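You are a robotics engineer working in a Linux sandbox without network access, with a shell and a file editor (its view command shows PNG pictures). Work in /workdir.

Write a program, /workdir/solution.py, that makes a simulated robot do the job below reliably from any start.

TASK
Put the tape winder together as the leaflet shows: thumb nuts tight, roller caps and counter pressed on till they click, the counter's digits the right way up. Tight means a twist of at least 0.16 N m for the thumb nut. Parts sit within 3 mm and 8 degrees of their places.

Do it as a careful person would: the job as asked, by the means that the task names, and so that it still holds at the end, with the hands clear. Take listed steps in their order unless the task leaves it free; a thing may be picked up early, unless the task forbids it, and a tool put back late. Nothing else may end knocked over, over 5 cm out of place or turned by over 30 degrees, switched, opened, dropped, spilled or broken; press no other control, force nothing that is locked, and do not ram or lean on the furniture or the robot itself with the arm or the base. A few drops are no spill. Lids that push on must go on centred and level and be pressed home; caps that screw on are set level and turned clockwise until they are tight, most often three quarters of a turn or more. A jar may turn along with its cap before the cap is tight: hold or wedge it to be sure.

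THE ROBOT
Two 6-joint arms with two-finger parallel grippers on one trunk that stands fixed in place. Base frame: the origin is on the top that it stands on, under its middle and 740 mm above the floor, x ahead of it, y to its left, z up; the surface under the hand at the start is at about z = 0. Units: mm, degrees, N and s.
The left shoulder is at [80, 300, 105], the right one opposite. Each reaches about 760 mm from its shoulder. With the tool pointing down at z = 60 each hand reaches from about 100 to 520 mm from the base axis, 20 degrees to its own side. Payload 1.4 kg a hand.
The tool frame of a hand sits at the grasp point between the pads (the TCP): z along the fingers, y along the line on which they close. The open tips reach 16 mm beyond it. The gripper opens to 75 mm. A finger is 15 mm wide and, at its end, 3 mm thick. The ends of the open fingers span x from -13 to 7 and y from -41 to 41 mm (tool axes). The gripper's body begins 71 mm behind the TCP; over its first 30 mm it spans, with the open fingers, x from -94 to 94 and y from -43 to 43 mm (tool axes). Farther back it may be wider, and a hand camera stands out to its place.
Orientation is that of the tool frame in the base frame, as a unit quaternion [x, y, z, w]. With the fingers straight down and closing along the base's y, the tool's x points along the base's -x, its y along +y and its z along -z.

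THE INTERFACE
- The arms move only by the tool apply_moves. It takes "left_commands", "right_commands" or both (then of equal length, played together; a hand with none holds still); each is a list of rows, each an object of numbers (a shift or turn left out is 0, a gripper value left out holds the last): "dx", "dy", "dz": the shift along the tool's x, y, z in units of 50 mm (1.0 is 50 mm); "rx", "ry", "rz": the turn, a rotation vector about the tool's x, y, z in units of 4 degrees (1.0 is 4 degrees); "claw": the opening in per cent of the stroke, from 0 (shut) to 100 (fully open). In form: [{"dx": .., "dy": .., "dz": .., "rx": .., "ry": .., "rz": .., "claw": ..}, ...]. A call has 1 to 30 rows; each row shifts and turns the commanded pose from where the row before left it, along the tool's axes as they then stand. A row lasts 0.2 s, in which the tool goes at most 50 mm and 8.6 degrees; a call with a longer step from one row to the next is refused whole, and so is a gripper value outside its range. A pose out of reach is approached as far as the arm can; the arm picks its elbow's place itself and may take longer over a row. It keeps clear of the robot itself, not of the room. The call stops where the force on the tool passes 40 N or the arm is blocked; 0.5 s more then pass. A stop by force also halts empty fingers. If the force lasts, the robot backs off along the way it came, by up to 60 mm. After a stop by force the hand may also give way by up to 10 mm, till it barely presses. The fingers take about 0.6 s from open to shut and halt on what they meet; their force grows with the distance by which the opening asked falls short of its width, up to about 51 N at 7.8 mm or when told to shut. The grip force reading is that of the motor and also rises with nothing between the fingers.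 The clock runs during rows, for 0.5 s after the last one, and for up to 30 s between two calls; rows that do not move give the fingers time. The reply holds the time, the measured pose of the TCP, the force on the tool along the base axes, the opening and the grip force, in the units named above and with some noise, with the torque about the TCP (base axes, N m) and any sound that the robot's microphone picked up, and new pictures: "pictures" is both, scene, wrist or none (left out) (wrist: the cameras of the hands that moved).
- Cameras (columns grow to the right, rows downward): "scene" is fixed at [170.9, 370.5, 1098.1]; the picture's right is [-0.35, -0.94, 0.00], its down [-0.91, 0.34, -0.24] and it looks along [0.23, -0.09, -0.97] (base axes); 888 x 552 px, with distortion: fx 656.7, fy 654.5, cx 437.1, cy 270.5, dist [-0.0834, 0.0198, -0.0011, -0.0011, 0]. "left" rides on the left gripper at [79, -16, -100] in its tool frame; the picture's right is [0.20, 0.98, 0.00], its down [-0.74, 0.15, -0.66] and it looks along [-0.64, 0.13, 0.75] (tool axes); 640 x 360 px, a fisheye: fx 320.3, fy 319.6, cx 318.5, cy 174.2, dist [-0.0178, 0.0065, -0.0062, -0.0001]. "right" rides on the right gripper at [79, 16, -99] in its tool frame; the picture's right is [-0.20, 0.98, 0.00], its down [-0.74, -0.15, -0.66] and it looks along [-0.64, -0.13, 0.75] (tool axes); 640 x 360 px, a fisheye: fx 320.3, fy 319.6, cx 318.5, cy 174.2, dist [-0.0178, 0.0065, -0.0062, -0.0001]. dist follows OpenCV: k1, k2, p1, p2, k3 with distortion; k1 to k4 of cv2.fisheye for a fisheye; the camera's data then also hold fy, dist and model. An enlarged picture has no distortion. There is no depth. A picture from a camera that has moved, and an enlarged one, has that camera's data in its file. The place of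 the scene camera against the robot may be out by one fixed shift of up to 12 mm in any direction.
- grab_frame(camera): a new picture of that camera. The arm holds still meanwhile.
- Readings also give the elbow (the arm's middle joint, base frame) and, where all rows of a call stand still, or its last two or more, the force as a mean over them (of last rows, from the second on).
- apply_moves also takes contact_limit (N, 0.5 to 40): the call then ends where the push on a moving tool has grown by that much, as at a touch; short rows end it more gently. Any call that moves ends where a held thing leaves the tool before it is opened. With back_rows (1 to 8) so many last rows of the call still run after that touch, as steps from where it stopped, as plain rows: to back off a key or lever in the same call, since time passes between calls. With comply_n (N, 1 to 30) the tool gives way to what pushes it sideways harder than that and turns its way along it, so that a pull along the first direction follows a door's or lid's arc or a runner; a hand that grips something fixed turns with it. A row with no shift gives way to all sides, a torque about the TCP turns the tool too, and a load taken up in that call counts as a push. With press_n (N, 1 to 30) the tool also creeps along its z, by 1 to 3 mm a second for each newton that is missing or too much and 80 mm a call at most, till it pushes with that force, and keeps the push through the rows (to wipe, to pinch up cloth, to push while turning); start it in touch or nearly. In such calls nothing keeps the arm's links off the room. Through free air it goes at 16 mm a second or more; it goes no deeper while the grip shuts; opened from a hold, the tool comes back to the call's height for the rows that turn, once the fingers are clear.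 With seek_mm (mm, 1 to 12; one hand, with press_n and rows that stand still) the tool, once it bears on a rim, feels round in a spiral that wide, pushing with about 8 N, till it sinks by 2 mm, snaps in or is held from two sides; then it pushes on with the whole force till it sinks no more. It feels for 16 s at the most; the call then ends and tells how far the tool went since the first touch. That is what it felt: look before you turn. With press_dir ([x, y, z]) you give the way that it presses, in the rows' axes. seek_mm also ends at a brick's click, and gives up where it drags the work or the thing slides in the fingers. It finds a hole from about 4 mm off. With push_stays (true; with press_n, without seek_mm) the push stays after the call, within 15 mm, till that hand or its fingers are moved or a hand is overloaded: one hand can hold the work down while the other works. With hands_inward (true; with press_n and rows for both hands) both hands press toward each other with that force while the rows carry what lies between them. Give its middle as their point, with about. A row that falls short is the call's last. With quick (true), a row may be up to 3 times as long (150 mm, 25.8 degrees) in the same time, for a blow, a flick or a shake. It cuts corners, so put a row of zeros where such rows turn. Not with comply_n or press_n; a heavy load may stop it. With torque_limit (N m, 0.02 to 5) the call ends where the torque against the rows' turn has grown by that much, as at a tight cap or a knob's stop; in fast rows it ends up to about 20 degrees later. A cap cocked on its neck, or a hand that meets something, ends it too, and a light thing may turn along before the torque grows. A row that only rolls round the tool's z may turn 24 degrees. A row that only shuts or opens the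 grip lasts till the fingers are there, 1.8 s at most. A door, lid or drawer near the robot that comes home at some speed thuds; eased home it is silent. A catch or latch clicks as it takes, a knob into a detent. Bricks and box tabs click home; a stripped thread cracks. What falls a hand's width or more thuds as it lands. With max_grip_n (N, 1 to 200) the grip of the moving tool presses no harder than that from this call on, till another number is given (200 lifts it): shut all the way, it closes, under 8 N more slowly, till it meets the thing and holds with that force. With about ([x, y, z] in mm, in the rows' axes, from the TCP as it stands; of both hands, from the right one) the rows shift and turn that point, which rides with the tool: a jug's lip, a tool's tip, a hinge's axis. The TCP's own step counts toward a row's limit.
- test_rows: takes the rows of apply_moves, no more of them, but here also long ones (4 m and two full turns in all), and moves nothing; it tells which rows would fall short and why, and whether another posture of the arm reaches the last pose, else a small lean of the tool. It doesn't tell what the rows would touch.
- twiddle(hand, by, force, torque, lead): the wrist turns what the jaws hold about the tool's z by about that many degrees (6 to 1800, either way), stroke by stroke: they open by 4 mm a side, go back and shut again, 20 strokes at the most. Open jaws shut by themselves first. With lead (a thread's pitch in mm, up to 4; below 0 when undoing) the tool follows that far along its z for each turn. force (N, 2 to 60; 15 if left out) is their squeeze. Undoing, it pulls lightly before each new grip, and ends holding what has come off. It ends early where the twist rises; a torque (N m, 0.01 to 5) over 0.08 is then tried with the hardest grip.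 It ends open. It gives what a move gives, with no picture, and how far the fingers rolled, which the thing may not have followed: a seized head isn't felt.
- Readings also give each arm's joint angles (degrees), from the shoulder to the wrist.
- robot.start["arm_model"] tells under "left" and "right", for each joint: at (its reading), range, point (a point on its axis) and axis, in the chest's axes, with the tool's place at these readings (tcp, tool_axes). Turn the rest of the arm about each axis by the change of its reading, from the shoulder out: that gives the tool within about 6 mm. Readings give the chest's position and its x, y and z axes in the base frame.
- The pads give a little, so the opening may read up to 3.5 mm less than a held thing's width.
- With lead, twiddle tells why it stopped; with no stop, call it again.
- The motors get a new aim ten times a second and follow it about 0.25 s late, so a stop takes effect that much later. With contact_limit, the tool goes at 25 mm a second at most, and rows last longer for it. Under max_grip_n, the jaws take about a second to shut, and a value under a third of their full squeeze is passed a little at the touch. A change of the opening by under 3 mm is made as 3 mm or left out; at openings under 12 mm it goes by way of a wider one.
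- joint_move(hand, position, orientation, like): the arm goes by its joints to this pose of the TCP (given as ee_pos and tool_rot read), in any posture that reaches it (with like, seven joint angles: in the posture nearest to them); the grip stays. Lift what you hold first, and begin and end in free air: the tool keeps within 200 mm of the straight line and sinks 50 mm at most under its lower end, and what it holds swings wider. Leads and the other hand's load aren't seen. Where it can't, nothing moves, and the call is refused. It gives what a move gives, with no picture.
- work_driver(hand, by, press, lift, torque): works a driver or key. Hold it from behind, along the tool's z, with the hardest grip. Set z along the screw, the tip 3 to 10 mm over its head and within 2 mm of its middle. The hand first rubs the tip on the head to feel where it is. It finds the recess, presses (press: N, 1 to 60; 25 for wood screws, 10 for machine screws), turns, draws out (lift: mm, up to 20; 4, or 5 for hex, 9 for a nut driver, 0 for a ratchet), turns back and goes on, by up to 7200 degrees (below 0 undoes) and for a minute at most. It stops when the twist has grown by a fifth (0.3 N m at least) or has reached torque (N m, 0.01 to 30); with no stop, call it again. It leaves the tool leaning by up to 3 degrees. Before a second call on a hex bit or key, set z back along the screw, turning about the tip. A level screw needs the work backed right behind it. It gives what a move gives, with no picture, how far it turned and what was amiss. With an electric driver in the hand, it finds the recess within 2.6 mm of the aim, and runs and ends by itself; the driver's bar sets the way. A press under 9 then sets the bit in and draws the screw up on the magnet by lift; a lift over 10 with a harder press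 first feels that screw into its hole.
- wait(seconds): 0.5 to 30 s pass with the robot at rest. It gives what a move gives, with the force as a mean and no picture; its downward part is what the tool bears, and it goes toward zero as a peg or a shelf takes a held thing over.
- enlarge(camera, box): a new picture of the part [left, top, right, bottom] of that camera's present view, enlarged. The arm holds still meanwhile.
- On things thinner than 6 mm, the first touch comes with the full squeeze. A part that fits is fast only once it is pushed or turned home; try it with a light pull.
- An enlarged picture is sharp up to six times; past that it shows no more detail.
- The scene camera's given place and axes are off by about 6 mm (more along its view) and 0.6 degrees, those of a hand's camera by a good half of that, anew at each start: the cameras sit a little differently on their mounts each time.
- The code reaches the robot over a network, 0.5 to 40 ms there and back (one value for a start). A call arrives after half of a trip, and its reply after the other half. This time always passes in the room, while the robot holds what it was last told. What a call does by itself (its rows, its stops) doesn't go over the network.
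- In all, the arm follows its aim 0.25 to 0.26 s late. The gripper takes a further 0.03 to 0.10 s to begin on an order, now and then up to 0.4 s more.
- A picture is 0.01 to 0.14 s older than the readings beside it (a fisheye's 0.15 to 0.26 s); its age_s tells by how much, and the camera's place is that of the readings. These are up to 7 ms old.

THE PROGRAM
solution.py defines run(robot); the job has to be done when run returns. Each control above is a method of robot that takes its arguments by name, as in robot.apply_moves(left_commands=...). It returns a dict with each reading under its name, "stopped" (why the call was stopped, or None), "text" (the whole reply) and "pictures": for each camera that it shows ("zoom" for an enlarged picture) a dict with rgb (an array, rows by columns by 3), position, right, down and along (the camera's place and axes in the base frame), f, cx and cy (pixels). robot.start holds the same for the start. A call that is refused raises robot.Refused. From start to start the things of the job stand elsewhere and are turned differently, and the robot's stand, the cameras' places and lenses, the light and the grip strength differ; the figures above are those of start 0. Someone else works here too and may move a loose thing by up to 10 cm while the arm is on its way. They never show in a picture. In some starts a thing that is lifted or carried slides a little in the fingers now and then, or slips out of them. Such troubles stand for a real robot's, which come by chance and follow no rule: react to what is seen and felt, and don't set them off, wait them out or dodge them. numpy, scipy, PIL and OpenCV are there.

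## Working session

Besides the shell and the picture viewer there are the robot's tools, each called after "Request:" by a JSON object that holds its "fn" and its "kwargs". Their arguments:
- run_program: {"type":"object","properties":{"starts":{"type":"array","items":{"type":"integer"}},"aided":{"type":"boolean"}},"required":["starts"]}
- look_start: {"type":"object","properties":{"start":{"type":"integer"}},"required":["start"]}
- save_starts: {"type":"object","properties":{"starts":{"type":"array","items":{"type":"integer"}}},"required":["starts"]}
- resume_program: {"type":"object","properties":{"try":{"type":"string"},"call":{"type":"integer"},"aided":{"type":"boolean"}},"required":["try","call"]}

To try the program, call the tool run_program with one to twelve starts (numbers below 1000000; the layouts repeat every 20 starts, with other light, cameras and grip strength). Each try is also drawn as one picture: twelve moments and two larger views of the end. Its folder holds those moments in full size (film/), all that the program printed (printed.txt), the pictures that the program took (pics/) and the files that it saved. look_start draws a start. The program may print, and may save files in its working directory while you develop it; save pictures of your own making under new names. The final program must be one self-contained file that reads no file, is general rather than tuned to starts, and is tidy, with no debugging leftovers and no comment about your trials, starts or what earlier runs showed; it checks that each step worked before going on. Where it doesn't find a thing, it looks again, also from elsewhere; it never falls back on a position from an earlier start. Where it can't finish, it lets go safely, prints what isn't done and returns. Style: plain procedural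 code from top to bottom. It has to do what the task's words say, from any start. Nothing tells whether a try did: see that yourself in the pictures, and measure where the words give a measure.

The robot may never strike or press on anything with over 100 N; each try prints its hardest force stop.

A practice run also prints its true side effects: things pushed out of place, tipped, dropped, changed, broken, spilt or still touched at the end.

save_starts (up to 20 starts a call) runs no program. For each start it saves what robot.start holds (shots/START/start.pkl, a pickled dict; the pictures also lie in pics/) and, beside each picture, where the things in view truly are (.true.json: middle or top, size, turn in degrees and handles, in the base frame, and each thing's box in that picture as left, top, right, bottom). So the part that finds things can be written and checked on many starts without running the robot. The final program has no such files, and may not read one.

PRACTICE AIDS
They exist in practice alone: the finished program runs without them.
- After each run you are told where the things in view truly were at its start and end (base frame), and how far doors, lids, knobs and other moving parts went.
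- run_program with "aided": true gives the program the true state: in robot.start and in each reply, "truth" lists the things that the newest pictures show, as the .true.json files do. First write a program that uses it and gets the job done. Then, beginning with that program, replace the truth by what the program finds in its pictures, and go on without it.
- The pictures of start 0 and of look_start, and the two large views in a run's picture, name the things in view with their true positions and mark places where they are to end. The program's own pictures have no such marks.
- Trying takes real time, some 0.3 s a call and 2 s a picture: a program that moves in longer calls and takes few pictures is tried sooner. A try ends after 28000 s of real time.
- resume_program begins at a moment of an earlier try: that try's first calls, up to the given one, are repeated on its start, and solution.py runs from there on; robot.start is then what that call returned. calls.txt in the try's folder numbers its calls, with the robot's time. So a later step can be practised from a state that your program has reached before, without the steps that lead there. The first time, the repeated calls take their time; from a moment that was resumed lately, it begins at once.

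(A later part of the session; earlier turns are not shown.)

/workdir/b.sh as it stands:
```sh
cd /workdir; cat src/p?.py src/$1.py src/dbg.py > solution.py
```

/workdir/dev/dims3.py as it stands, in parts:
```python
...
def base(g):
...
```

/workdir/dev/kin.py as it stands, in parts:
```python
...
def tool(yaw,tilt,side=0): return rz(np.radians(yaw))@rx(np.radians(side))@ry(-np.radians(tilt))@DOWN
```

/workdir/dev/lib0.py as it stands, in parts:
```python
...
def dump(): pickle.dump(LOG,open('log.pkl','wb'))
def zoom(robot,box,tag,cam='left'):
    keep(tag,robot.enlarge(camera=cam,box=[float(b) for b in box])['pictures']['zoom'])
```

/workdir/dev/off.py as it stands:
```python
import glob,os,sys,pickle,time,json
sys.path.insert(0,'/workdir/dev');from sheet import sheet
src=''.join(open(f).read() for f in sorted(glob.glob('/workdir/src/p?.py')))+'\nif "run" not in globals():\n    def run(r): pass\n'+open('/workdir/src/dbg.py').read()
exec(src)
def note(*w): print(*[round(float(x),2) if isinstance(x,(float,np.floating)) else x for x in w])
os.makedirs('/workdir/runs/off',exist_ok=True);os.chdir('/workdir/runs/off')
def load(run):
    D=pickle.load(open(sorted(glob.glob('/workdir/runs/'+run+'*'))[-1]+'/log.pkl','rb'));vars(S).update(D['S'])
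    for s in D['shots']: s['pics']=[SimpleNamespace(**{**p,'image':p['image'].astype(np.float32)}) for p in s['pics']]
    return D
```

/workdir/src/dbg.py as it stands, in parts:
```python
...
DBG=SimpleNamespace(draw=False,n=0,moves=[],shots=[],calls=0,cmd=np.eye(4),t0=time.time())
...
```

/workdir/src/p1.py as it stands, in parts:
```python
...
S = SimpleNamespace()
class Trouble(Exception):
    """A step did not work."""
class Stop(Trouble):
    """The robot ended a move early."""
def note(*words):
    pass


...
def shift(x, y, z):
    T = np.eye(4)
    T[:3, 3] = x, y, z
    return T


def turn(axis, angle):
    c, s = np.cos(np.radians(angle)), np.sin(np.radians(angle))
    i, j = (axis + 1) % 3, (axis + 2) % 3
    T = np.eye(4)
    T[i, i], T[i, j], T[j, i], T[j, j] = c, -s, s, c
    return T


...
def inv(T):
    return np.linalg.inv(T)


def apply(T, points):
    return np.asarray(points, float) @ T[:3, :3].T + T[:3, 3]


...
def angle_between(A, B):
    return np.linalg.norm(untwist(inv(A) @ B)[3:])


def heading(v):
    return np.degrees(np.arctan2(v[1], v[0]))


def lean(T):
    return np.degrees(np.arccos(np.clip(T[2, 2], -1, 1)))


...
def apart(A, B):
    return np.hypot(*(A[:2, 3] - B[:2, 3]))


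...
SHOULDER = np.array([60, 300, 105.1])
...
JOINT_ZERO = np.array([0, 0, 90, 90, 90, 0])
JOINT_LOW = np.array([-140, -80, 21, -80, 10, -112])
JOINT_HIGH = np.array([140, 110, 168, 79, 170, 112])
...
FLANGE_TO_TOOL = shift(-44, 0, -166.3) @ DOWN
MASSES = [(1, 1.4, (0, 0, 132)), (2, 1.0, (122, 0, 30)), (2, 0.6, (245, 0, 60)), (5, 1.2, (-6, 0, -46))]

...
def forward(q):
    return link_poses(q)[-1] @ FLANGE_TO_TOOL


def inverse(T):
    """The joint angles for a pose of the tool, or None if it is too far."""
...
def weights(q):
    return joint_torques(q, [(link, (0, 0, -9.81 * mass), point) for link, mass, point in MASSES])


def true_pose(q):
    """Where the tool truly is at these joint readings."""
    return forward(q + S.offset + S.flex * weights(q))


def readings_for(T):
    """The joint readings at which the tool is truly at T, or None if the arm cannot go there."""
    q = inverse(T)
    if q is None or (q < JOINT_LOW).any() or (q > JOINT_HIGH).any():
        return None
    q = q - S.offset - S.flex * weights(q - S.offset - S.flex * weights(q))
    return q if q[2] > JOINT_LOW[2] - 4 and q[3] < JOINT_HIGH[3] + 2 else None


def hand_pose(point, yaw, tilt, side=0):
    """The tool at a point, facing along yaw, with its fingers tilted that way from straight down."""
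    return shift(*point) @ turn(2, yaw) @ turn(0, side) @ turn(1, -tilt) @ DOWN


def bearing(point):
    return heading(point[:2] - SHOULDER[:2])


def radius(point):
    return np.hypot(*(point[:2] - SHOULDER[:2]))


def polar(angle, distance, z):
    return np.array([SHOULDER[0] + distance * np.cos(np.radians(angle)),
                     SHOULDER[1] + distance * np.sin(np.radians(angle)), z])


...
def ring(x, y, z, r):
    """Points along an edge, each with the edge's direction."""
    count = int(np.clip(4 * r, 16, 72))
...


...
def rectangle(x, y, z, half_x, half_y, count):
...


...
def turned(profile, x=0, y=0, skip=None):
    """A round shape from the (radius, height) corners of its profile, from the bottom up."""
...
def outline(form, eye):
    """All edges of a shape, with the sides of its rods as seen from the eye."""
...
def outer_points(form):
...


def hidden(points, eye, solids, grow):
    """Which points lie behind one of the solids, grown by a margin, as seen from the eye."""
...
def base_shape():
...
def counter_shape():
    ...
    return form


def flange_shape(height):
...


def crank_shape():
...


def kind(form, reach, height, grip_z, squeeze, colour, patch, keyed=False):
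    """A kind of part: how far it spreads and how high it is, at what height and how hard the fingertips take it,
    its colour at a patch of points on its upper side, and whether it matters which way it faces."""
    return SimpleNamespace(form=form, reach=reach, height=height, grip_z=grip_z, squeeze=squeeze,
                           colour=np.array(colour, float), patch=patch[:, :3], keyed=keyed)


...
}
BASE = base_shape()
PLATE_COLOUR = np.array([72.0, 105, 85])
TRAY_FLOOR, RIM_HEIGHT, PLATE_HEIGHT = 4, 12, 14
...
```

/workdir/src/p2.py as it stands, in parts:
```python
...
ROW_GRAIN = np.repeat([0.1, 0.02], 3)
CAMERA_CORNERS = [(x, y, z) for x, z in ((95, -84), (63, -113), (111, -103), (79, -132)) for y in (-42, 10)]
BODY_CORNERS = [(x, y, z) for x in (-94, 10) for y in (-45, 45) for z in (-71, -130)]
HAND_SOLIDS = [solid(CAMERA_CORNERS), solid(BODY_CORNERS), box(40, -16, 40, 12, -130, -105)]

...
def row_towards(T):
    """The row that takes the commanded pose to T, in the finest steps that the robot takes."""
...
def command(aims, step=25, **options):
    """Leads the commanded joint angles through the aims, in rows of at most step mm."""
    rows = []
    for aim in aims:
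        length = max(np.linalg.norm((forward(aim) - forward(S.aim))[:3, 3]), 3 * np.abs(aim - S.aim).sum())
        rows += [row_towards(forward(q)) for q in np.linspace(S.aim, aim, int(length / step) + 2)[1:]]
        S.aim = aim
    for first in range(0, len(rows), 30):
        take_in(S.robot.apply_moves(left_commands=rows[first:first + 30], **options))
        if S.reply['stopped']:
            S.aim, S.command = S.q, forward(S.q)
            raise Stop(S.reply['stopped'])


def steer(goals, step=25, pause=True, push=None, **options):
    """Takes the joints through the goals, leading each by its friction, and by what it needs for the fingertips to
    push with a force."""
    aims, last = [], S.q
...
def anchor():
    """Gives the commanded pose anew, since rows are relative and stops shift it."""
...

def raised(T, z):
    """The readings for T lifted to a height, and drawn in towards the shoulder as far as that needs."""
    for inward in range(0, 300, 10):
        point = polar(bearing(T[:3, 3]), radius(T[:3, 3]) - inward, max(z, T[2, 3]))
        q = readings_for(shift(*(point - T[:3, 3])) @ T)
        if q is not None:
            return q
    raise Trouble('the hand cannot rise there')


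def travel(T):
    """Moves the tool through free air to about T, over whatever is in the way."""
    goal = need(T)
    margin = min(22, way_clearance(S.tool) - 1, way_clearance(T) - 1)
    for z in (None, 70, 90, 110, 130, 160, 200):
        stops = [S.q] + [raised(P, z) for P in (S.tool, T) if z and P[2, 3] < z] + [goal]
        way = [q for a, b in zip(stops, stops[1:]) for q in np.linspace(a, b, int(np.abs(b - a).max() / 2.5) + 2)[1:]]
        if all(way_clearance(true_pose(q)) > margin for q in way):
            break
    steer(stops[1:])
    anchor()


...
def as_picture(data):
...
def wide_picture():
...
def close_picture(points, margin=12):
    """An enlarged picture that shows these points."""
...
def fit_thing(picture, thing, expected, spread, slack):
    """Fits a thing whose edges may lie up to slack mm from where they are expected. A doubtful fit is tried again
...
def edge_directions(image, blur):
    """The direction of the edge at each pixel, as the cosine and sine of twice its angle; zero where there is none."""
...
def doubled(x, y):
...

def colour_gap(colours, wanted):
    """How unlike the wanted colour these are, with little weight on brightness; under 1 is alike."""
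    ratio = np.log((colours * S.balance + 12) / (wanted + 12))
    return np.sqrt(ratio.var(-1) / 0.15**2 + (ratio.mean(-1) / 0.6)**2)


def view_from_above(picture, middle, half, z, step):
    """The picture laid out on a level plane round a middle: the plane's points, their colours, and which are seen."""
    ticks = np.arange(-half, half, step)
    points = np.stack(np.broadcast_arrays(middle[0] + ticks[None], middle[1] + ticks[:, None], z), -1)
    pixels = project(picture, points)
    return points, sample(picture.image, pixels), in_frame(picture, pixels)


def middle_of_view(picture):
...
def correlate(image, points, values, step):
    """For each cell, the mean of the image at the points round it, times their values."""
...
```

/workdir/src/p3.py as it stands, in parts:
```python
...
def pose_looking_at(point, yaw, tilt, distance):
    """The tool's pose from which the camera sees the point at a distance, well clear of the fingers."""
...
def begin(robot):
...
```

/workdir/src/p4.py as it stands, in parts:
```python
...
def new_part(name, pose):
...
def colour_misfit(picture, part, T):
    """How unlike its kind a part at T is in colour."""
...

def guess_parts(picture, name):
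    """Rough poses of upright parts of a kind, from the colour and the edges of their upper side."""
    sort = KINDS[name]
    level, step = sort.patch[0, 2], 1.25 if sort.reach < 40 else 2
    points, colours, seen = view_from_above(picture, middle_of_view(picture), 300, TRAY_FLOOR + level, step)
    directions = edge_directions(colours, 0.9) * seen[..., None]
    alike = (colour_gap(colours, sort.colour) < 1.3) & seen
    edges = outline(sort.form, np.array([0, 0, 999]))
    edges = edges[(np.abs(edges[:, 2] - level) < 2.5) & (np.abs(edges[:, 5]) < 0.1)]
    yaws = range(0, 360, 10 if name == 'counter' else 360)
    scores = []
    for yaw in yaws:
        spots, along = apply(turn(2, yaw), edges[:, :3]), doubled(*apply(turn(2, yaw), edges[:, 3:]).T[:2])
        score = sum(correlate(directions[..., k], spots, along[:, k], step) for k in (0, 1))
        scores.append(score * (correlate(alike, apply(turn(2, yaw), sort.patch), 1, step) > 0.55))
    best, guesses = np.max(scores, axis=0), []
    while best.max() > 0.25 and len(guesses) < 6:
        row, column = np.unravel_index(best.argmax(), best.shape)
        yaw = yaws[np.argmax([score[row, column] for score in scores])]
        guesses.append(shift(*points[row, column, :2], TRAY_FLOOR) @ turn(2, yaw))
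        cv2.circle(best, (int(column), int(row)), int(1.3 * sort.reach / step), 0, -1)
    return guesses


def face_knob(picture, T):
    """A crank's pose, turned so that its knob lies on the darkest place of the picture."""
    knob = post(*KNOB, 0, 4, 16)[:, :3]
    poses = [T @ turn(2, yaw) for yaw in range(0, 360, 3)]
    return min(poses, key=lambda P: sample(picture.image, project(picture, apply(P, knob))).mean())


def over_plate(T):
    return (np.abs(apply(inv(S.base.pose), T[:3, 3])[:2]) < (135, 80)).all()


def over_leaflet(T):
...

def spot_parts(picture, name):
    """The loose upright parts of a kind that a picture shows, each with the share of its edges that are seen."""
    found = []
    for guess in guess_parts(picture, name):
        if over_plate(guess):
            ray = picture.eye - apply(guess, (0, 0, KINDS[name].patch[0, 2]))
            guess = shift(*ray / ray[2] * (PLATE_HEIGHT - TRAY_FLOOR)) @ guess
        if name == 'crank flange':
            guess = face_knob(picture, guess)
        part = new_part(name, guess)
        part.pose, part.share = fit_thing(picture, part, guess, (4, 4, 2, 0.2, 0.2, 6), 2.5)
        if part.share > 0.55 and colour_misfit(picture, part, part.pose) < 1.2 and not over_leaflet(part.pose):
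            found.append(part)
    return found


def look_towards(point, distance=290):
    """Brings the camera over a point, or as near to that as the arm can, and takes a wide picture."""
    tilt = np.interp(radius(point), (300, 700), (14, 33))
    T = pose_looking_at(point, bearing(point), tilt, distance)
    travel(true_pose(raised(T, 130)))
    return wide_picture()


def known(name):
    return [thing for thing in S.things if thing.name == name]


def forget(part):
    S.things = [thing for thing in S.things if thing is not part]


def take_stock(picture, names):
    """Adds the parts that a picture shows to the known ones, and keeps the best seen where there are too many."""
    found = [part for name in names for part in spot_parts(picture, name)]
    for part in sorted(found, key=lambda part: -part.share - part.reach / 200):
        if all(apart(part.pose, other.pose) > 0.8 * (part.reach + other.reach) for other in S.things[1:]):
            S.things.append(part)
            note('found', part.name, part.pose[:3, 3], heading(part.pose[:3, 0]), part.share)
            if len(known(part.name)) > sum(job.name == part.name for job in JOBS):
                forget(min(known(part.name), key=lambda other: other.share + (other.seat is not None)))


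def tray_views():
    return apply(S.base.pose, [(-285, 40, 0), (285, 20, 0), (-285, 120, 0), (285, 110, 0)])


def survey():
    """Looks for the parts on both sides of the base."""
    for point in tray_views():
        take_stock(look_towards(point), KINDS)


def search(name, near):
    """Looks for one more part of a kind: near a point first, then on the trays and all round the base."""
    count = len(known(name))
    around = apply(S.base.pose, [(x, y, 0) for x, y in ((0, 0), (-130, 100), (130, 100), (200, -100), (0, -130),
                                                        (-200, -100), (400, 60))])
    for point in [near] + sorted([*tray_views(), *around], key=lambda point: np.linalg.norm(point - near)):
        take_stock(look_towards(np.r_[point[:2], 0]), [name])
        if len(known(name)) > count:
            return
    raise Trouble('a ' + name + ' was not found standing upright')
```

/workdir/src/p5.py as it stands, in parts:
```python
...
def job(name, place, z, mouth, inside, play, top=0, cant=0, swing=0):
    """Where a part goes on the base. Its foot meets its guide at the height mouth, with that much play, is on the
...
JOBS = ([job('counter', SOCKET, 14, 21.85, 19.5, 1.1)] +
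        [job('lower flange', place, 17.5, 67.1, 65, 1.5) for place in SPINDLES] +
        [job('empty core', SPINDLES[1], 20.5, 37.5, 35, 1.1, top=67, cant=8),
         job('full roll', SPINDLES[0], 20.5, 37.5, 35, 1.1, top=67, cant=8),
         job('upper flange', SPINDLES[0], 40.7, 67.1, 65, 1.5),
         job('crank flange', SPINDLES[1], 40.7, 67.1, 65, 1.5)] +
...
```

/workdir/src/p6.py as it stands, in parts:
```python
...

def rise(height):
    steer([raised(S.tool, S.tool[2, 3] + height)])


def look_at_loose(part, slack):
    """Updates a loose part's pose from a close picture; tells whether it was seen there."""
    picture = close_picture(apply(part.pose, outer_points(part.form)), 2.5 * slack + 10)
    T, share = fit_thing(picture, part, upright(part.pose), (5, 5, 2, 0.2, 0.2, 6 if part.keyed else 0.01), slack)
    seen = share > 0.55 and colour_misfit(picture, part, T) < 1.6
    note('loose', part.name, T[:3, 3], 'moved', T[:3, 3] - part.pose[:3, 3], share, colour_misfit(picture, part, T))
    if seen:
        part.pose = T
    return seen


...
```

View /workdir/pics/s.png

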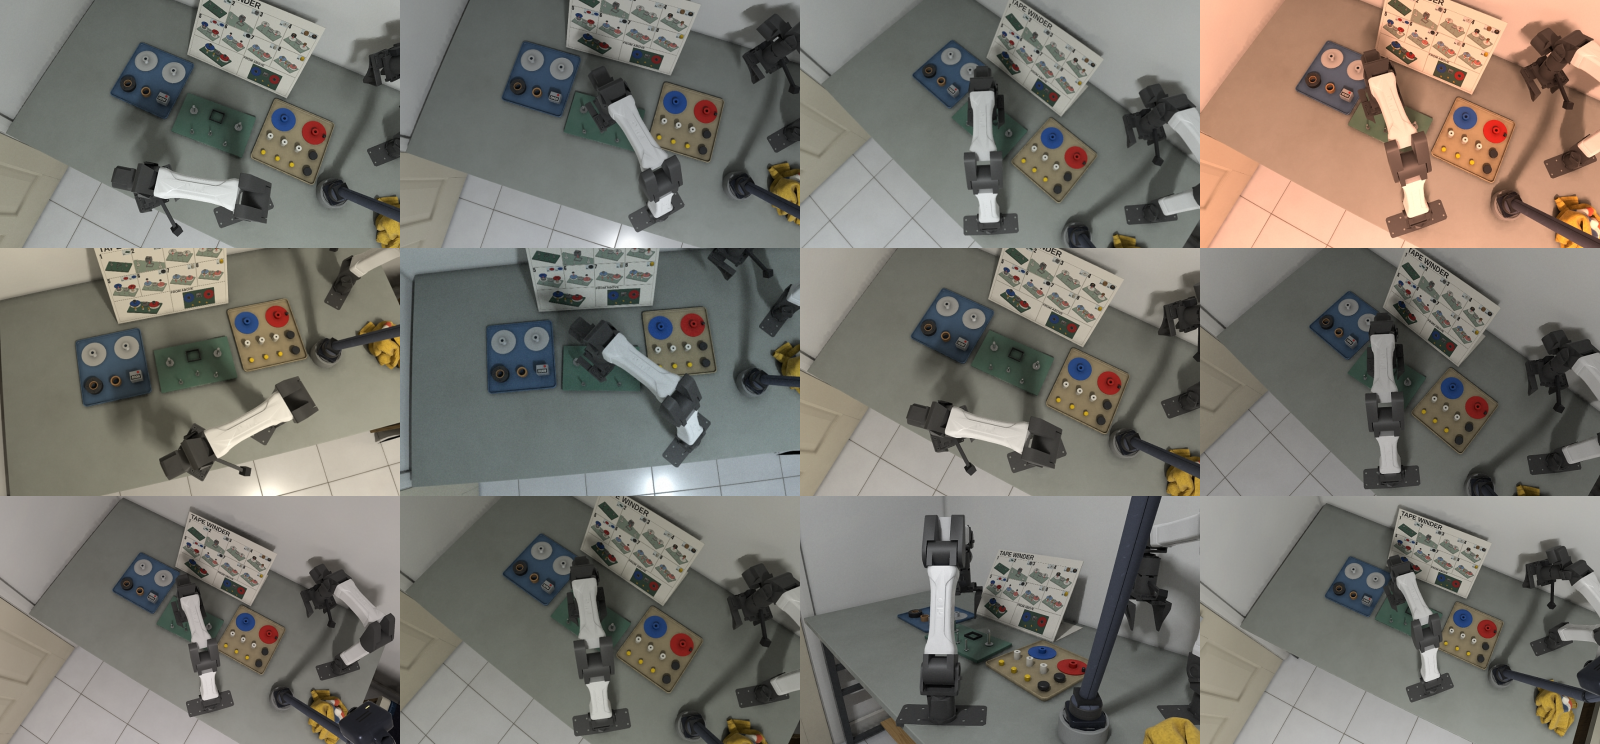

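```bash
cd /workdir; grep -h 'out of reach, appr' runs/030*/log.txt | cut -c1-420 | head -3; cat > src/t11.py <<'E'
import re
def run(robot):
    begin(robot)
    out=[]
    for b in (-60,-30,20):
      for tilt in (-20,10,16,25,35):
        row=[]
        for yaw in (-60,-40,-20,0,20,40,60):
            for z in (15,):
                keep=S.command
                rs=list(range(300,100,-8))
                rows=[row_towards(hand_pose(polar(b,300,80),b+yaw,max(tilt,10)))]+[row_towards(hand_pose(polar(b,r,z),b+yaw,tilt)) for r in rs]
                S.command=keep
                o=robot.r.test_rows(left_commands=rows)
                t=o['text']
                if not out: note(t)
                g=re.search(r'rows? (\d+)',t)
                k=int(g.group(1)) if g else 0
                r=rs[max(k-2,0)] if k else 0
                out.append((b,tilt,yaw,z,r,t[:300]));row.append('%d%s'%(r,'b' if 'body' in t[:200] else '-'))
        note(b,tilt,row)
    pickle.dump(out,open('lim.pkl','wb'))
E
sh b.sh t11
```

```text
[721]    >> apply_moves {} | left hand out of reach, approached as far as the arm can: row 5 (row 5: the arm would meet the robot's body; short by 3.0 mm and 0.0 degrees)
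```

Request:
{"fn": "run_program", "kwargs": {"starts": [13]}}

```text
start 13: the program ran to its end; ended at 14 s after 116 calls; force stops 0; side effects: none; picture: runs/033_start13/film.png
truly, at the start (base frame, mm): winder base middle [418.0, 322.0, 34.0], turned -133.0 degrees; lower flange middle [742.0, 481.0, 14.0], turned -135.0 degrees; lower flange middle [658.0, 396.0, 14.0], turned -135.0 degrees; full roll middle [666.0, 574.0, 14.0], turned -135.0 degrees; upper flange middle [330.0, 75.0, 12.0], turned -138.0 degrees; empty core middle [612.0, 520.0, 14.0], turned -135.0 degrees; crank flange middle [241.0, -5.0, 12.0], turned -138.0 degrees; guide roller middle [291.0, 155.0, 16.0], turned -138.0 degrees; guide roller middle [250.0, 119.0, 16.0], turned -138.0 degrees; guide roller middle [210.0, 83.0, 16.0], turned -138.0 degrees; thumb nut middle [126.0, 90.0, 13.0], turned 132.0 degrees; thumb nut middle [167.0, 44.0, 13.0], turned 132.0 degrees; roller cap middle [249.0, 201.0, 11.0], turned 132.0 degrees; roller cap middle [209.0, 165.0, 11.0], turned 132.0 degrees; roller cap middle [169.0, 129.0, 11.0], turned 132.0 degrees; counter middle [560.0, 468.0, 23.0], turned -135.0 degrees
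truly, at the end (base frame, mm): winder base middle [418.0, 322.0, 34.0], turned -133.0 degrees; lower flange middle [742.0, 481.0, 14.0], turned -135.0 degrees; lower flange middle [658.0, 396.0, 14.0], turned -135.0 degrees; full roll middle [666.0, 574.0, 14.0], turned -135.0 degrees; upper flange middle [330.0, 75.0, 12.0], turned -138.0 degrees; empty core middle [612.0, 520.0, 14.0], turned -135.0 degrees; crank flange middle [241.0, -5.0, 12.0], turned -138.0 degrees; guide roller middle [291.0, 155.0, 16.0], turned -138.0 degrees; guide roller middle [250.0, 119.0, 16.0], turned -138.0 degrees; guide roller middle [210.0, 83.0, 16.0], turned -138.0 degrees; thumb nut middle [126.0, 90.0, 13.0], turned 132.0 degrees; thumb nut middle [167.0, 44.0, 13.0], turned 132.0 degrees; roller cap middle [169.0, 129.0, 11.0], turned 132.0 degrees; counter middle [560.0, 468.0, 23.0], turned -135.0 degrees; roller tray middle [245.0, 80.0, 6.0], turned -138.0 degrees; reel tray middle [658.0, 481.0, 6.0], turned -135.0 degrees
```

```bash
cd /workdir; cut -c1-400 runs/033_start13/log.txt | head -30
```

```text
[11] fingers [-1.86 -2.28  2.46  0.12  0.07 -0.22] 0.96
[11] left hand would fall short: row 21, 22, 23, 24, 25, 26 (row 21: the arm would meet the robot's body; short by 3.0 mm and 0.0 degrees; no clear posture reaches the last pose from here)
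[11] -60 -20 ['148b', '132b', '124b', '116b', '0-', '0-', '0-']
[11] -60 10 ['148b', '148b', '180b', '180b', '140b', '0-', '116b']
[11] -60 16 ['148b', '148b', '188b', '188b', '140b', '0-', '124b']
[11] -60 25 ['156b', '156b', '188b', '196b', '140b', '108b', '140b']
[11] -60 35 ['156b', '164b', '180b', '244b', '228b', '124b', '156b']
[11] -30 -20 ['116b', '116b', '124b', '116b', '0-', '0-', '0-']
[11] -30 10 ['116b', '140b', '172b', '180b', '140b', '0-', '116b']
[11] -30 16 ['116b', '140b', '188b', '188b', '140b', '0-', '124b']
[11] -30 25 ['116b', '116b', '188b', '196b', '148b', '108b', '124b']
[11] -30 35 ['116b', '132b', '188b', '204b', '204b', '164b', '124b']
[11] 20 -20 ['0-', '116b', '124b', '116b', '0-', '0-', '0-']
[11] 20 10 ['116b', '140b', '172b', '180b', '140b', '0-', '116b']
[11] 20 16 ['116b', '140b', '188b', '188b', '140b', '0-', '124b']
[11] 20 25 ['124b', '116b', '188b', '196b', '148b', '108b', '124b']
[11] 20 35 ['140b', '188b', '196b', '188b', '148b', '116b', '124b']
[11] real s 21.22 sim t 12.8
```

```bash
cd /workdir; python3 - <<'E'
import sys;sys.path.insert(0,'/workdir/dev')
exec(open('/workdir/dev/off.py').read())
np.set_printoptions(precision=0)
for b,tilt,yaw,z,r,t in pickle.load(open('/workdir/runs/033_start13/lim.pkl','rb')):
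    if r>=140 and (b==-30 or (b==-60 and yaw<-30) or tilt==35):
        T=hand_pose(polar(b,r,z),b+yaw,tilt);c=apply(T,CAMERA_CORNERS);k=np.argmin([radius(p) for p in c])
        print(b,tilt,yaw,r,'cam r %.0f'%radius(c[k]),(c[k]-SHOULDER*(1,1,0)),'zmin %.0f'%c[:,2].min(),inverse(T)[1:4])
E
```

```text
-60 -20 -60 148 cam r 86 [ 72. -47. 150.] zmin 126 [  1. 136.  58.]
-60 10 -60 148 cam r 87 [ 78. -36. 115.] zmin 81 [-24. 148.  51.]
-60 10 -40 148 cam r 53 [ 51. -14.  81.] zmin 81 [-24. 148.  48.]
-60 16 -60 148 cam r 88 [ 83. -28. 106.] zmin 70 [-28. 150.  50.]
-60 16 -40 148 cam r 53 [ 52. -10. 120.] zmin 70 [-30. 151.  47.]
-60 25 -60 156 cam r 97 [ 94. -23.  91.] zmin 51 [-29. 151.  49.]
-60 25 -40 156 cam r 58 [58. -8. 51.] zmin 51 [-35. 154.  44.]
-60 35 -60 156 cam r 101 [100. -13.  71.] zmin 29 [-29. 153.  51.]
-60 35 -40 164 cam r 63 [ 63. -11.  29.] zmin 29 [-39. 157.  41.]
-60 35 -20 180 cam r 27 [ 23. -15.  36.] zmin 29 [-42. 160.  31.]
-60 35 0 244 cam r 95 [ 56. -76.  36.] zmin 29 [-23. 153.  15.]
-60 35 20 228 cam r 94 [  6. -93.  36.] zmin 29 [-26. 154.  20.]
-60 35 60 156 cam r 131 [ -38. -125.   71.] zmin 29 [-29. 153.  51.]
-30 10 -40 140 cam r 48 [45. 17. 81.] zmin 81 [-26. 149.  49.]
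-30 10 -20 172 cam r 38 [ 35. -16.  97.] zmin 81 [-17. 144.  44.]
-30 10 0 180 cam r 54 [ 51. -18.  97.] zmin 81 [-15. 143.  43.]
-30 10 20 140 cam r 38 [ -2. -38.  97.] zmin 81 [-26. 149.  48.]
-30 16 -40 140 cam r 48 [ 43.  21. 120.] zmin 70 [-32. 152.  48.]
-30 16 -20 188 cam r 47 [ 44. -18.  83.] zmin 70 [-19. 145.  39.]
-30 16 0 188 cam r 54 [ 51. -18.  83.] zmin 70 [-20. 146.  38.]
-30 16 20 140 cam r 38 [-10. -37.  83.] zmin 70 [-34. 153.  46.]
-30 25 -20 188 cam r 39 [ 38. -11.  61.] zmin 51 [-29. 152.  34.]
-30 25 0 196 cam r 53 [ 50. -17.  61.] zmin 51 [-28. 152.  31.]
-30 25 20 148 cam r 41 [-12. -39.  61.] zmin 51 [-42. 157.  42.]
-30 35 -20 188 cam r 35 [34. -6. 36.] zmin 29 [-39. 159.  29.]
-30 35 0 204 cam r 55 [ 52. -18.  36.] zmin 29 [-36. 159.  23.]
-30 35 20 204 cam r 73 [ 31. -66.  36.] zmin 29 [-34. 157.  25.]
-30 35 40 164 cam r 95 [ 16. -94.  29.] zmin 29 [-39. 157.  41.]
20 35 -60 140 cam r 92 [15. 91. 71.] zmin 29 [-33. 154.  55.]
20 35 -40 188 cam r 79 [30. 73. 78.] zmin 29 [-31. 155.  35.]
20 35 -20 196 cam r 42 [34. 25. 36.] zmin 29 [-37. 158.  27.]
20 35 0 188 cam r 39 [32. 22. 36.] zmin 29 [-42. 161.  27.]
20 35 20 148 cam r 41 [ 25. -32.  78.] zmin 29 [-54. 162.  41.]
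```

```bash
cd /workdir; cp -r src src_v2; d=$(ls -d runs/030_start12*); ls $d/pics | sed -n '1,6p;30,36p' | tr '\n' ' '; ls $d/pics | wc -l; f=$(ls $d/pics/*zoom*.json | sed -n 18p); echo $f; cut -c1-600 $f; echo; sed -n '44,56p' $d/calls.txt | tr '\n' ';'; sed -n '258,282p' $d/calls.txt | tr '\n' ';'
```

```text
000_left.json 000_left.png 000_right.json 000_right.png 000_scene.json 000_scene.png 045_zoom.png 049_zoom.json 049_zoom.png 053_zoom.json 053_zoom.png 057_zoom.json 057_zoom.png 174
runs/030_start12/pics/069_zoom.json
{"position": [188.1, 126.8, 245.9], "right": [0.5993, 0.7989, -0.0497], "down": [0.4513, -0.286, 0.8452], "along": [0.6611, -0.5291, -0.532], "f": 356.0, "cx": 316.5, "cy": 466.8, "age_s": 0.22}

44 58.9 s enlarge;45 65.9 s apply_moves;46 66.7 s joint_move;47 66.7 s enlarge;48 75.2 s apply_moves;49 75.9 s joint_move;50 75.9 s enlarge;51 85.4 s apply_moves;52 86.2 s joint_move;53 86.2 s enlarge;54 94.4 s apply_moves;55 95.2 s joint_move;56 95.2 s enlarge;258 427.9 s apply_moves;259 428.8 s apply_moves;260 429.8 s apply_moves;261 430.9 s apply_moves;262 432.4 s apply_moves;263 435.2 s apply_moves;264 435.9 s joint_move;265 436.0 s enlarge;266 437.3 s apply_moves;267 438.0 s joint_move;268 438.1 s enlarge;269 440.8 s apply_moves;270 441.5 s joint_move;271 441.6 s enlarge;272 443.1 s apply_moves;273 443.8 s joint_move;274 443.8 s enlarge;275 448.0 s apply_moves;276 448.7 s joint_move;277 448.7 s enlarge;278 450.4 s apply_moves;279 454.6 s apply_moves;280 455.3 s joint_move;281 455.4 s enlarge;282 456.8 s apply_moves;
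```

```bash
cd /workdir; python3 - <<'E'
import re
def sub(f,a,b,n=1):
    s=open('src/'+f).read(); assert s.count(a)>=1,(f,a); open('src/'+f,'w').write(s.replace(a,b) if n==0 else s.replace(a,b,n))
def cut(f,a,b,new):
    s=open('src/'+f).read(); i=s.index(a); j=s.index(b,i) if b else len(s); open('src/'+f,'w').write(s[:i]+new+s[j:])
sub('p1.py',"JOINT_LOW = np.array([-140, -80, 21, -80, 10, -112])","JOINT_LOW = np.array([-140, -80, 24, -80, 10, -112])")
sub('p1.py',"MASSES =","CAMERA_CORNERS = [(x, y, z) for x, z in ((95, -84), (63, -113), (111, -103), (79, -132)) for y in (-42, 10)]\nBODY_CORNERS = [(x, y, z) for x in (-94, 10) for y in (-45, 45) for z in (-71, -130)]\nMASSES =")
cut('p1.py','def readings_for','def hand_pose','''def readings_for(T):
    """The joint readings at which the tool is truly at T, or None if that would stretch the elbow, bend the wrist to
    its stop or bring the camera too near the arm's own foot."""
    q = inverse(T)
    if q is None or (q < JOINT_LOW).any() or (q > JOINT_HIGH).any():
        return None
    q = q - S.offset - S.flex * weights(q - S.offset - S.flex * weights(q))
    clear = all(radius(corner) > (102 if corner[2] < 45 else 64) or corner[2] > 170
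                for corner in apply(forward(q), CAMERA_CORNERS))
    return q if clear and q[2] > JOINT_LOW[2] + 3 and q[3] < JOINT_HIGH[3] + 2 else None


''')
cut('p1.py','def kind(','BASE = base_shape()','''def kind(form, reach, height, grip_z, squeeze, colour, patch, leans, keyed=False):
    """A kind of part: how far it spreads and how high it is, at what height and how hard the fingertips take it,
    its colour at a patch of points on its upper side, how far it may lean after a fall, and whether it matters which
    way it faces."""
    return SimpleNamespace(form=form, reach=reach, height=height, grip_z=grip_z, squeeze=squeeze,
                           colour=np.array(colour, float), patch=patch[:, :3], leans=leans, keyed=keyed)


KINDS = {
    'counter': kind(counter_shape(), 26, 37, 14, 40, (150, 150, 148), rectangle(-6, 9, 33, 9, 3, 5),
                    (18, 90, 180), True),
    'lower flange': kind(flange_shape(20), 45, 20, 6.5, 30, (155, 155, 150), ring(0, 0, 3, 38), (8, 16, 26)),
    'full roll': kind(turned([(29, 0), (29, 20), (14.55, 20), (12.65, 20)]), 29, 20, 6, 20, (42, 42, 42),
                      ring(0, 0, 20, 23), (12, 25, 90)),
    'empty core': kind(turned([(17, 0), (17, 20), (12.6, 20)]), 17, 20, 5, 10, (165, 115, 70), ring(0, 0, 19, 15),
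                       (22, 90)),
    'upper flange': kind(flange_shape(16), 45, 16, 5.5, 30, (35, 70, 150), ring(0, 0, 3, 30), (8, 16, 26)),
    'crank flange': kind(crank_shape(), 45, 16, 5.5, 30, (160, 35, 30), ring(0, 0, 3, 26), (8, 16, 26), True),
    'thumb nut': kind(turned([(8.2, 0), (8.2, 6.9), (15, 6.9), (15, 16), (13, 18)]), 15, 18, 6, 20, (48, 48, 48),
                      ring(0, 0, 16, 9), (22, 45, 90, 180)),
    'guide roller': kind(turned([(10, 0), (10, 24), (3.43, 24)]), 10, 24, 7, 20, (205, 205, 195), ring(0, 0, 23, 7),
                         (45, 90)),
    'roller cap': kind(turned([(7.8, 0.63), (8, 1.5), (8, 12), (6, 14)], skip=1), 8, 14, 3, 35, (205, 170, 35),
                       ring(0, 0, 13, 4), (45, 90, 180)),
}
''')
cut('p2.py','CAMERA_CORNERS = [','HAND_SOLIDS','')
sub('p2.py',"HAND_SOLIDS = [","DETOURS = sorted(((inward, tilt) for inward in range(-150, 300, 10) for tilt in range(0, 57, 4)),\n                 key=lambda detour: abs(detour[0]) + 6 * detour[1])\nHAND_SOLIDS = [")
sub('p2.py','''        if S.reply['stopped']:
            S.aim, S.command = S.q, forward(S.q)
            raise Stop(S.reply['stopped'])
''','''        if S.reply['stopped']:
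            S.aim, S.command = S.q, forward(S.q)
            raise Stop(S.reply['stopped'])
        if 'out of reach' in S.reply['text']:
            S.aim = S.q
            anchor()
            raise Trouble('the arm fell short')
''')
cut('p2.py','def raised','def travel','''def raised(T, z):
    """The readings for T lifted to a height, and drawn in or tilted as far as that needs."""
    angle, distance = bearing(T[:3, 3]), radius(T[:3, 3])
    attitude = turn(2, -angle) @ shift(*-T[:3, 3]) @ T
    for inward, tilt in DETOURS:
        place = shift(*polar(angle, distance - inward, max(z, T[2, 3])))
        q = readings_for(place @ turn(2, angle) @ turn(1, -tilt) @ attitude)
        if q is not None:
            return q
    raise Trouble('the hand cannot rise there')


def rise(height):
    steer([raised(S.tool, S.tool[2, 3] + z) for z in np.linspace(0, height, int(height / 15) + 2)[1:]], pause=False)


''')
cut('p6.py','def rise(','def look_at_loose','')
cut('p2.py','def colour_gap','def view_from_above','''def colour_gap(colours, wanted):
    """How unlike the wanted colour these are, with little weight on brightness; under 1 is alike."""
    ratio = np.log((colours * S.balance + 12) / (wanted + 12))
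    return np.hypot(ratio.std(-1) / (0.15 + 0.15 * np.log(wanted + 12).std()), ratio.mean(-1) / 0.6)


''')
cut('p4.py','def guess_parts','def face_knob','''def middle(part):
    return apply(part.pose, (0, 0, part.height / 2))


def lowest(form, T):
    return apply(T, outer_points(form))[:, 2].min()


def resting_poses(name, leans, floors):
    """The ways in which a kind of part can rest on floors with these leans."""
    sort, square = KINDS[name], name == 'counter'
    turns = [turn(2, way) @ turn(1, angle) @ turn(2, spin) for angle in leans
             for way in range(0, 360, 12 if square or 45 <= angle <= 90 else 40 if angle % 180 else 360)
             for spin in range(0, 360, 90 if square and angle % 180 else 360)]
    return [shift(0, 0, floor - lowest(sort.form, T)) @ T for T in turns for floor in floors]


def along_sight(picture, points, z):
    """Where the lines of sight through the points pass a height."""
    rays = points - picture.eye
    return picture.eye + rays * (z - picture.eye[2]) / rays[..., 2:]


def sighted_at(picture, point, sort, T):
    """A pose moved sideways till the part's middle is in line with a point."""
    centre = apply(T, (0, 0, sort.height / 2))
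    return shift(*along_sight(picture, point, centre[2]) - centre) @ T


def guess_parts(picture, name, poses):
    """Rough poses of parts of a kind, the likeliest first. Tile by tile of the view from above, the picture is
    compared with the colour and the edges that each of the given poses would show there."""
    sort, guesses = KINDS[name], []
    level, step = TRAY_FLOOR + sort.height / 2, 1.25 if sort.reach < 25 else 2
    for tile in middle_of_view(picture) + [(x, y, level) for x in range(-240, 241, 120) for y in range(-240, 241, 120)]:
        points, colours, seen = view_from_above(picture, tile, 70 + 1.5 * sort.reach, level, step)
        inner = seen & (np.abs(points - tile).max(-1) < 62)
        alike = seen & (colour_gap(colours, sort.colour) < 1.3)
        directions = edge_directions(colours, 0.9) * seen[..., None]
        for pose in poses if (inner & alike).sum() > 20 else []:
            T = sighted_at(picture, tile, sort, pose)
            eye = apply(inv(T), picture.eye)
            edges = outline(sort.form, eye)
            edges = edges[~hidden(edges[:, :3], eye, sort.form.solids, -0.3)]
            spots, ends, patch = (along_sight(picture, apply(T, p), level) - tile
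                                  for p in (edges[:, :3], edges[:, :3] + 0.1 * edges[:, 3:], sort.patch))
            along = doubled(*((ends - spots) / np.linalg.norm(ends - spots + 1e-9, axis=1, keepdims=True)).T[:2])
            score = sum(correlate(directions[..., k], spots, along[:, k], step) for k in (0, 1))
            score *= inner & (correlate(alike, patch, 1, step) > 0.55)
            peaks = (score > 0.2) & (score == cv2.dilate(score, np.ones((15, 15))))
            guesses += [(value, point, pose) for value, point in zip(score[peaks], points[peaks])]
    guesses.sort(key=lambda guess: -guess[0])
    return [sighted_at(picture, point, sort, pose) for _, point, pose in guesses[:60]]


''')
cut('p4.py','def spot_parts','def known','''def spot_parts(picture, name):
    """The upright parts of a kind that a picture shows on the trays, each with the share of its edges that are seen."""
    tried = []
    for guess in guess_parts(picture, name, resting_poses(name, [0], [TRAY_FLOOR])):
        part = new_part(name, face_knob(picture, guess) if name == 'crank flange' else guess)
        if len(tried) < 6 and is_new(part) and all(apart(guess, other.pose) > 0.3 * part.reach or
                                                   angle_between(guess, other.pose) > 45 for other in tried):
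            part.pose, part.share = fit_thing(picture, part, part.pose, (4, 4, 2, 0.2, 0.2, 6), 2.5)
            tried.append(part)
    return [part for part in tried if part.share > 0.55 and colour_misfit(picture, part, part.pose) < 1.2]


def spot_stray(picture, name):
    """The part of a kind that is not known yet and is seen best on a closer look, however it lies, or None."""
    sort, tried = KINDS[name], []
    for guess in guess_parts(picture, name, resting_poses(name, (0, *sort.leans), (3, 22, 45)[:1 + 2 * (sort.reach > 27)])):
        part = new_part(name, face_knob(picture, guess) if name == 'crank flange' else guess)
        if len(tried) < 8 and is_new(part) and all(np.linalg.norm(middle(part) - middle(other)) > 0.5 * part.reach or
                                                   angle_between(guess, other.guess) > 30 for other in tried):
            close = close_picture(apply(guess, outer_points(part.form)), 20)
            part.guess = guess
            part.pose, part.share = fit_freely(close, part, 20, 3.5)
            part.share *= colour_misfit(close, part, part.pose) < 1.5 and lowest(part.form, part.pose) > -12
            note('stray?', name, middle(part), 'lean', lean(guess), lean(part.pose), part.share)
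            tried.append(part)
    return max([part for part in tried if part.share > 0.68], default=None,
               key=lambda part: part.share + 0.03 * (lean(part.pose) < 5))


def fit_freely(picture, part, spread, slack):
    return fit_thing(picture, part, part.pose, (spread, spread, spread, 8, 8, 8 if part.keyed else 0.01), slack)


def is_new(part):
    """Whether a part is none of the known ones, nor a drawing on the leaflet."""
    return not over_leaflet(part.pose) and all(np.linalg.norm(middle(part) - middle(other)) > 0.6 * part.reach
                                               for other in S.things[1:])


def look_towards(point, distance=290):
    """Brings the camera over a point, or as near to that as the arm can, and takes a wide picture."""
    least = np.interp(radius(point), (300, 700), (14, 33))
    poses = [pose_looking_at(point, bearing(point), tilt, distance) for tilt in np.arange(least, max(least, 26) + 1, 3)]
    travel(true_pose(raised(next((T for T in poses if readings_for(T) is not None), poses[0]), 130)))
    return wide_picture()


''')
cut('p4.py','def take_stock',None,'''def tray_views():
    return apply(S.base.pose, [(-285, 40, 0), (285, 20, 0), (-285, 120, 0), (285, 110, 0)])


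def survey():
    """Looks for the parts on both sides of the base, and keeps the best seen where there seem to be too many."""
    for point in tray_views():
        picture = look_towards(point)
        found = [part for name in KINDS for part in spot_parts(picture, name)]
        for part in sorted(found, key=lambda part: -part.share - part.reach / 200):
            if all(apart(part.pose, other.pose) > 0.8 * (part.reach + other.reach) for other in S.things[1:]):
                S.things.append(part)
                note('found', part.name, part.pose[:3, 3], heading(part.pose[:3, 0]), part.share)
                if len(known(part.name)) > sum(job.name == part.name for job in JOBS):
                    forget(min(known(part.name), key=lambda other: other.share))


def search(name, near):
    """Looks for one more part of a kind: near a point first, then on the trays and all round the base."""
    around = apply(S.base.pose, [(x, y, 0) for x, y in ((0, 0), (-130, 130), (130, 130), (200, -120), (0, -150),
                                                        (-200, -150), (420, 60), (-380, -100))])
    for point in [near] + sorted([*tray_views(), *around], key=lambda point: np.linalg.norm(point - near)):
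        part = spot_stray(look_towards(np.r_[point[:2], 0]), name)
        if part:
            S.things.append(part)
            return
    raise Trouble('a ' + name + ' was not found')
''')
sub('p4.py','''def over_plate''','''def over_plate''')
E
cat >> dev/off.py <<'E'
def picture_at(run,call,D=None):
    d=sorted(glob.glob('/workdir/runs/'+run+'*'))[-1]
    calls=[int(l.split()[0]) for l in open(d+'/calls.txt') if 'enlarge' in l]
    fs=sorted(glob.glob(d+'/pics/*zoom.png'),key=lambda f:int(os.path.basename(f).split('_')[0]))
    calls=calls[len(calls)-len(fs):]
    f=fs[calls.index(call)];j=json.load(open(f[:-3]+'json'));j['rgb']=cv2.imread(f)[...,::-1]
    m=[m for m in (D or pickle.load(open(d+'/log.pkl','rb')))['moves'] if m['call']<=call][-1]
    S.q,S.gap=m['q'],m['gap'];S.tool=true_pose(S.q)
    return as_picture(j)
def ck(run,call):
    vars(S).update(pickle.load(open(sorted(glob.glob('/workdir/runs/'+run+'*'))[-1]+'/ck%d.pkl'%call,'rb')))
    for p in S.things:
        if p.name in KINDS: vars(p).update(vars(KINDS[p.name]))
def enlarges(run):
    return [int(l.split()[0]) for l in open(sorted(glob.glob('/workdir/runs/'+run+'*'))[-1]+'/calls.txt') if 'enlarge' in l]
E
cat > dev/s2.py <<'E'
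import sys;sys.path.insert(0,'/workdir/dev')
exec(open('/workdir/dev/off.py').read())
DBG.draw=False
_note=note
def note(*w): pass
for run in sys.argv[1:]:
    d=sorted(glob.glob('/workdir/runs/'+run+'*'))[-1]
    c=min(int(os.path.basename(f)[2:-4]) for f in glob.glob(d+'/ck*.pkl'))
    ck(run,c);old=S.things[1:];S.things=S.things[:1]
    calls=[k for k in enlarges(run) if k<=c][-4:]
    def look_towards(p): return picture_at(run,calls.pop(0))
    t=time.time();survey()
    print(run,len(old),len(S.things)-1,'%.0fs'%(time.time()-t))
    for p in S.things[1:]:
        o=min([o for o in old if o.name==p.name],key=lambda o:apart(o.pose,p.pose),default=None)
        if o is None or apart(o.pose,p.pose)>2 or p.share<.65 or (p.keyed and angle_between(o.pose,p.pose)>3): print('  ',p.name,p.pose[:3,3],round(p.share,2),o and (o.pose[:3,3],round(o.share,2),round(angle_between(o.pose,p.pose))))
E
python3 dev/s2.py 030_start9 030_start10 030_start12 030_start13
```

```text
030_start9 15 15 24s
   crank flange [297.79 -40.26   2.11] 0.77 (array([297.59, -40.04,   2.39]), np.float64(0.88), 9)
030_start10 15 15 25s
030_start12 15 15 21s
   counter [599.44 425.31   1.69] 0.56 (array([596.88, 427.79,   1.88]), np.float64(0.95), 0)
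030_start13 15 15 22s
   crank flange [229.64  -7.43   5.76] 0.78 (array([229.29,  -7.04,   6.39]), np.float64(0.92), 9)
   thumb nut [113.41  88.45   5.97] 0.62 (array([113.39,  88.39,   5.86]), np.float64(0.62), 0)
   counter [547.19 466.34  -1.56] 0.64 (array([550.25, 467.9 ,   4.28]), np.float64(0.83), 0)
```

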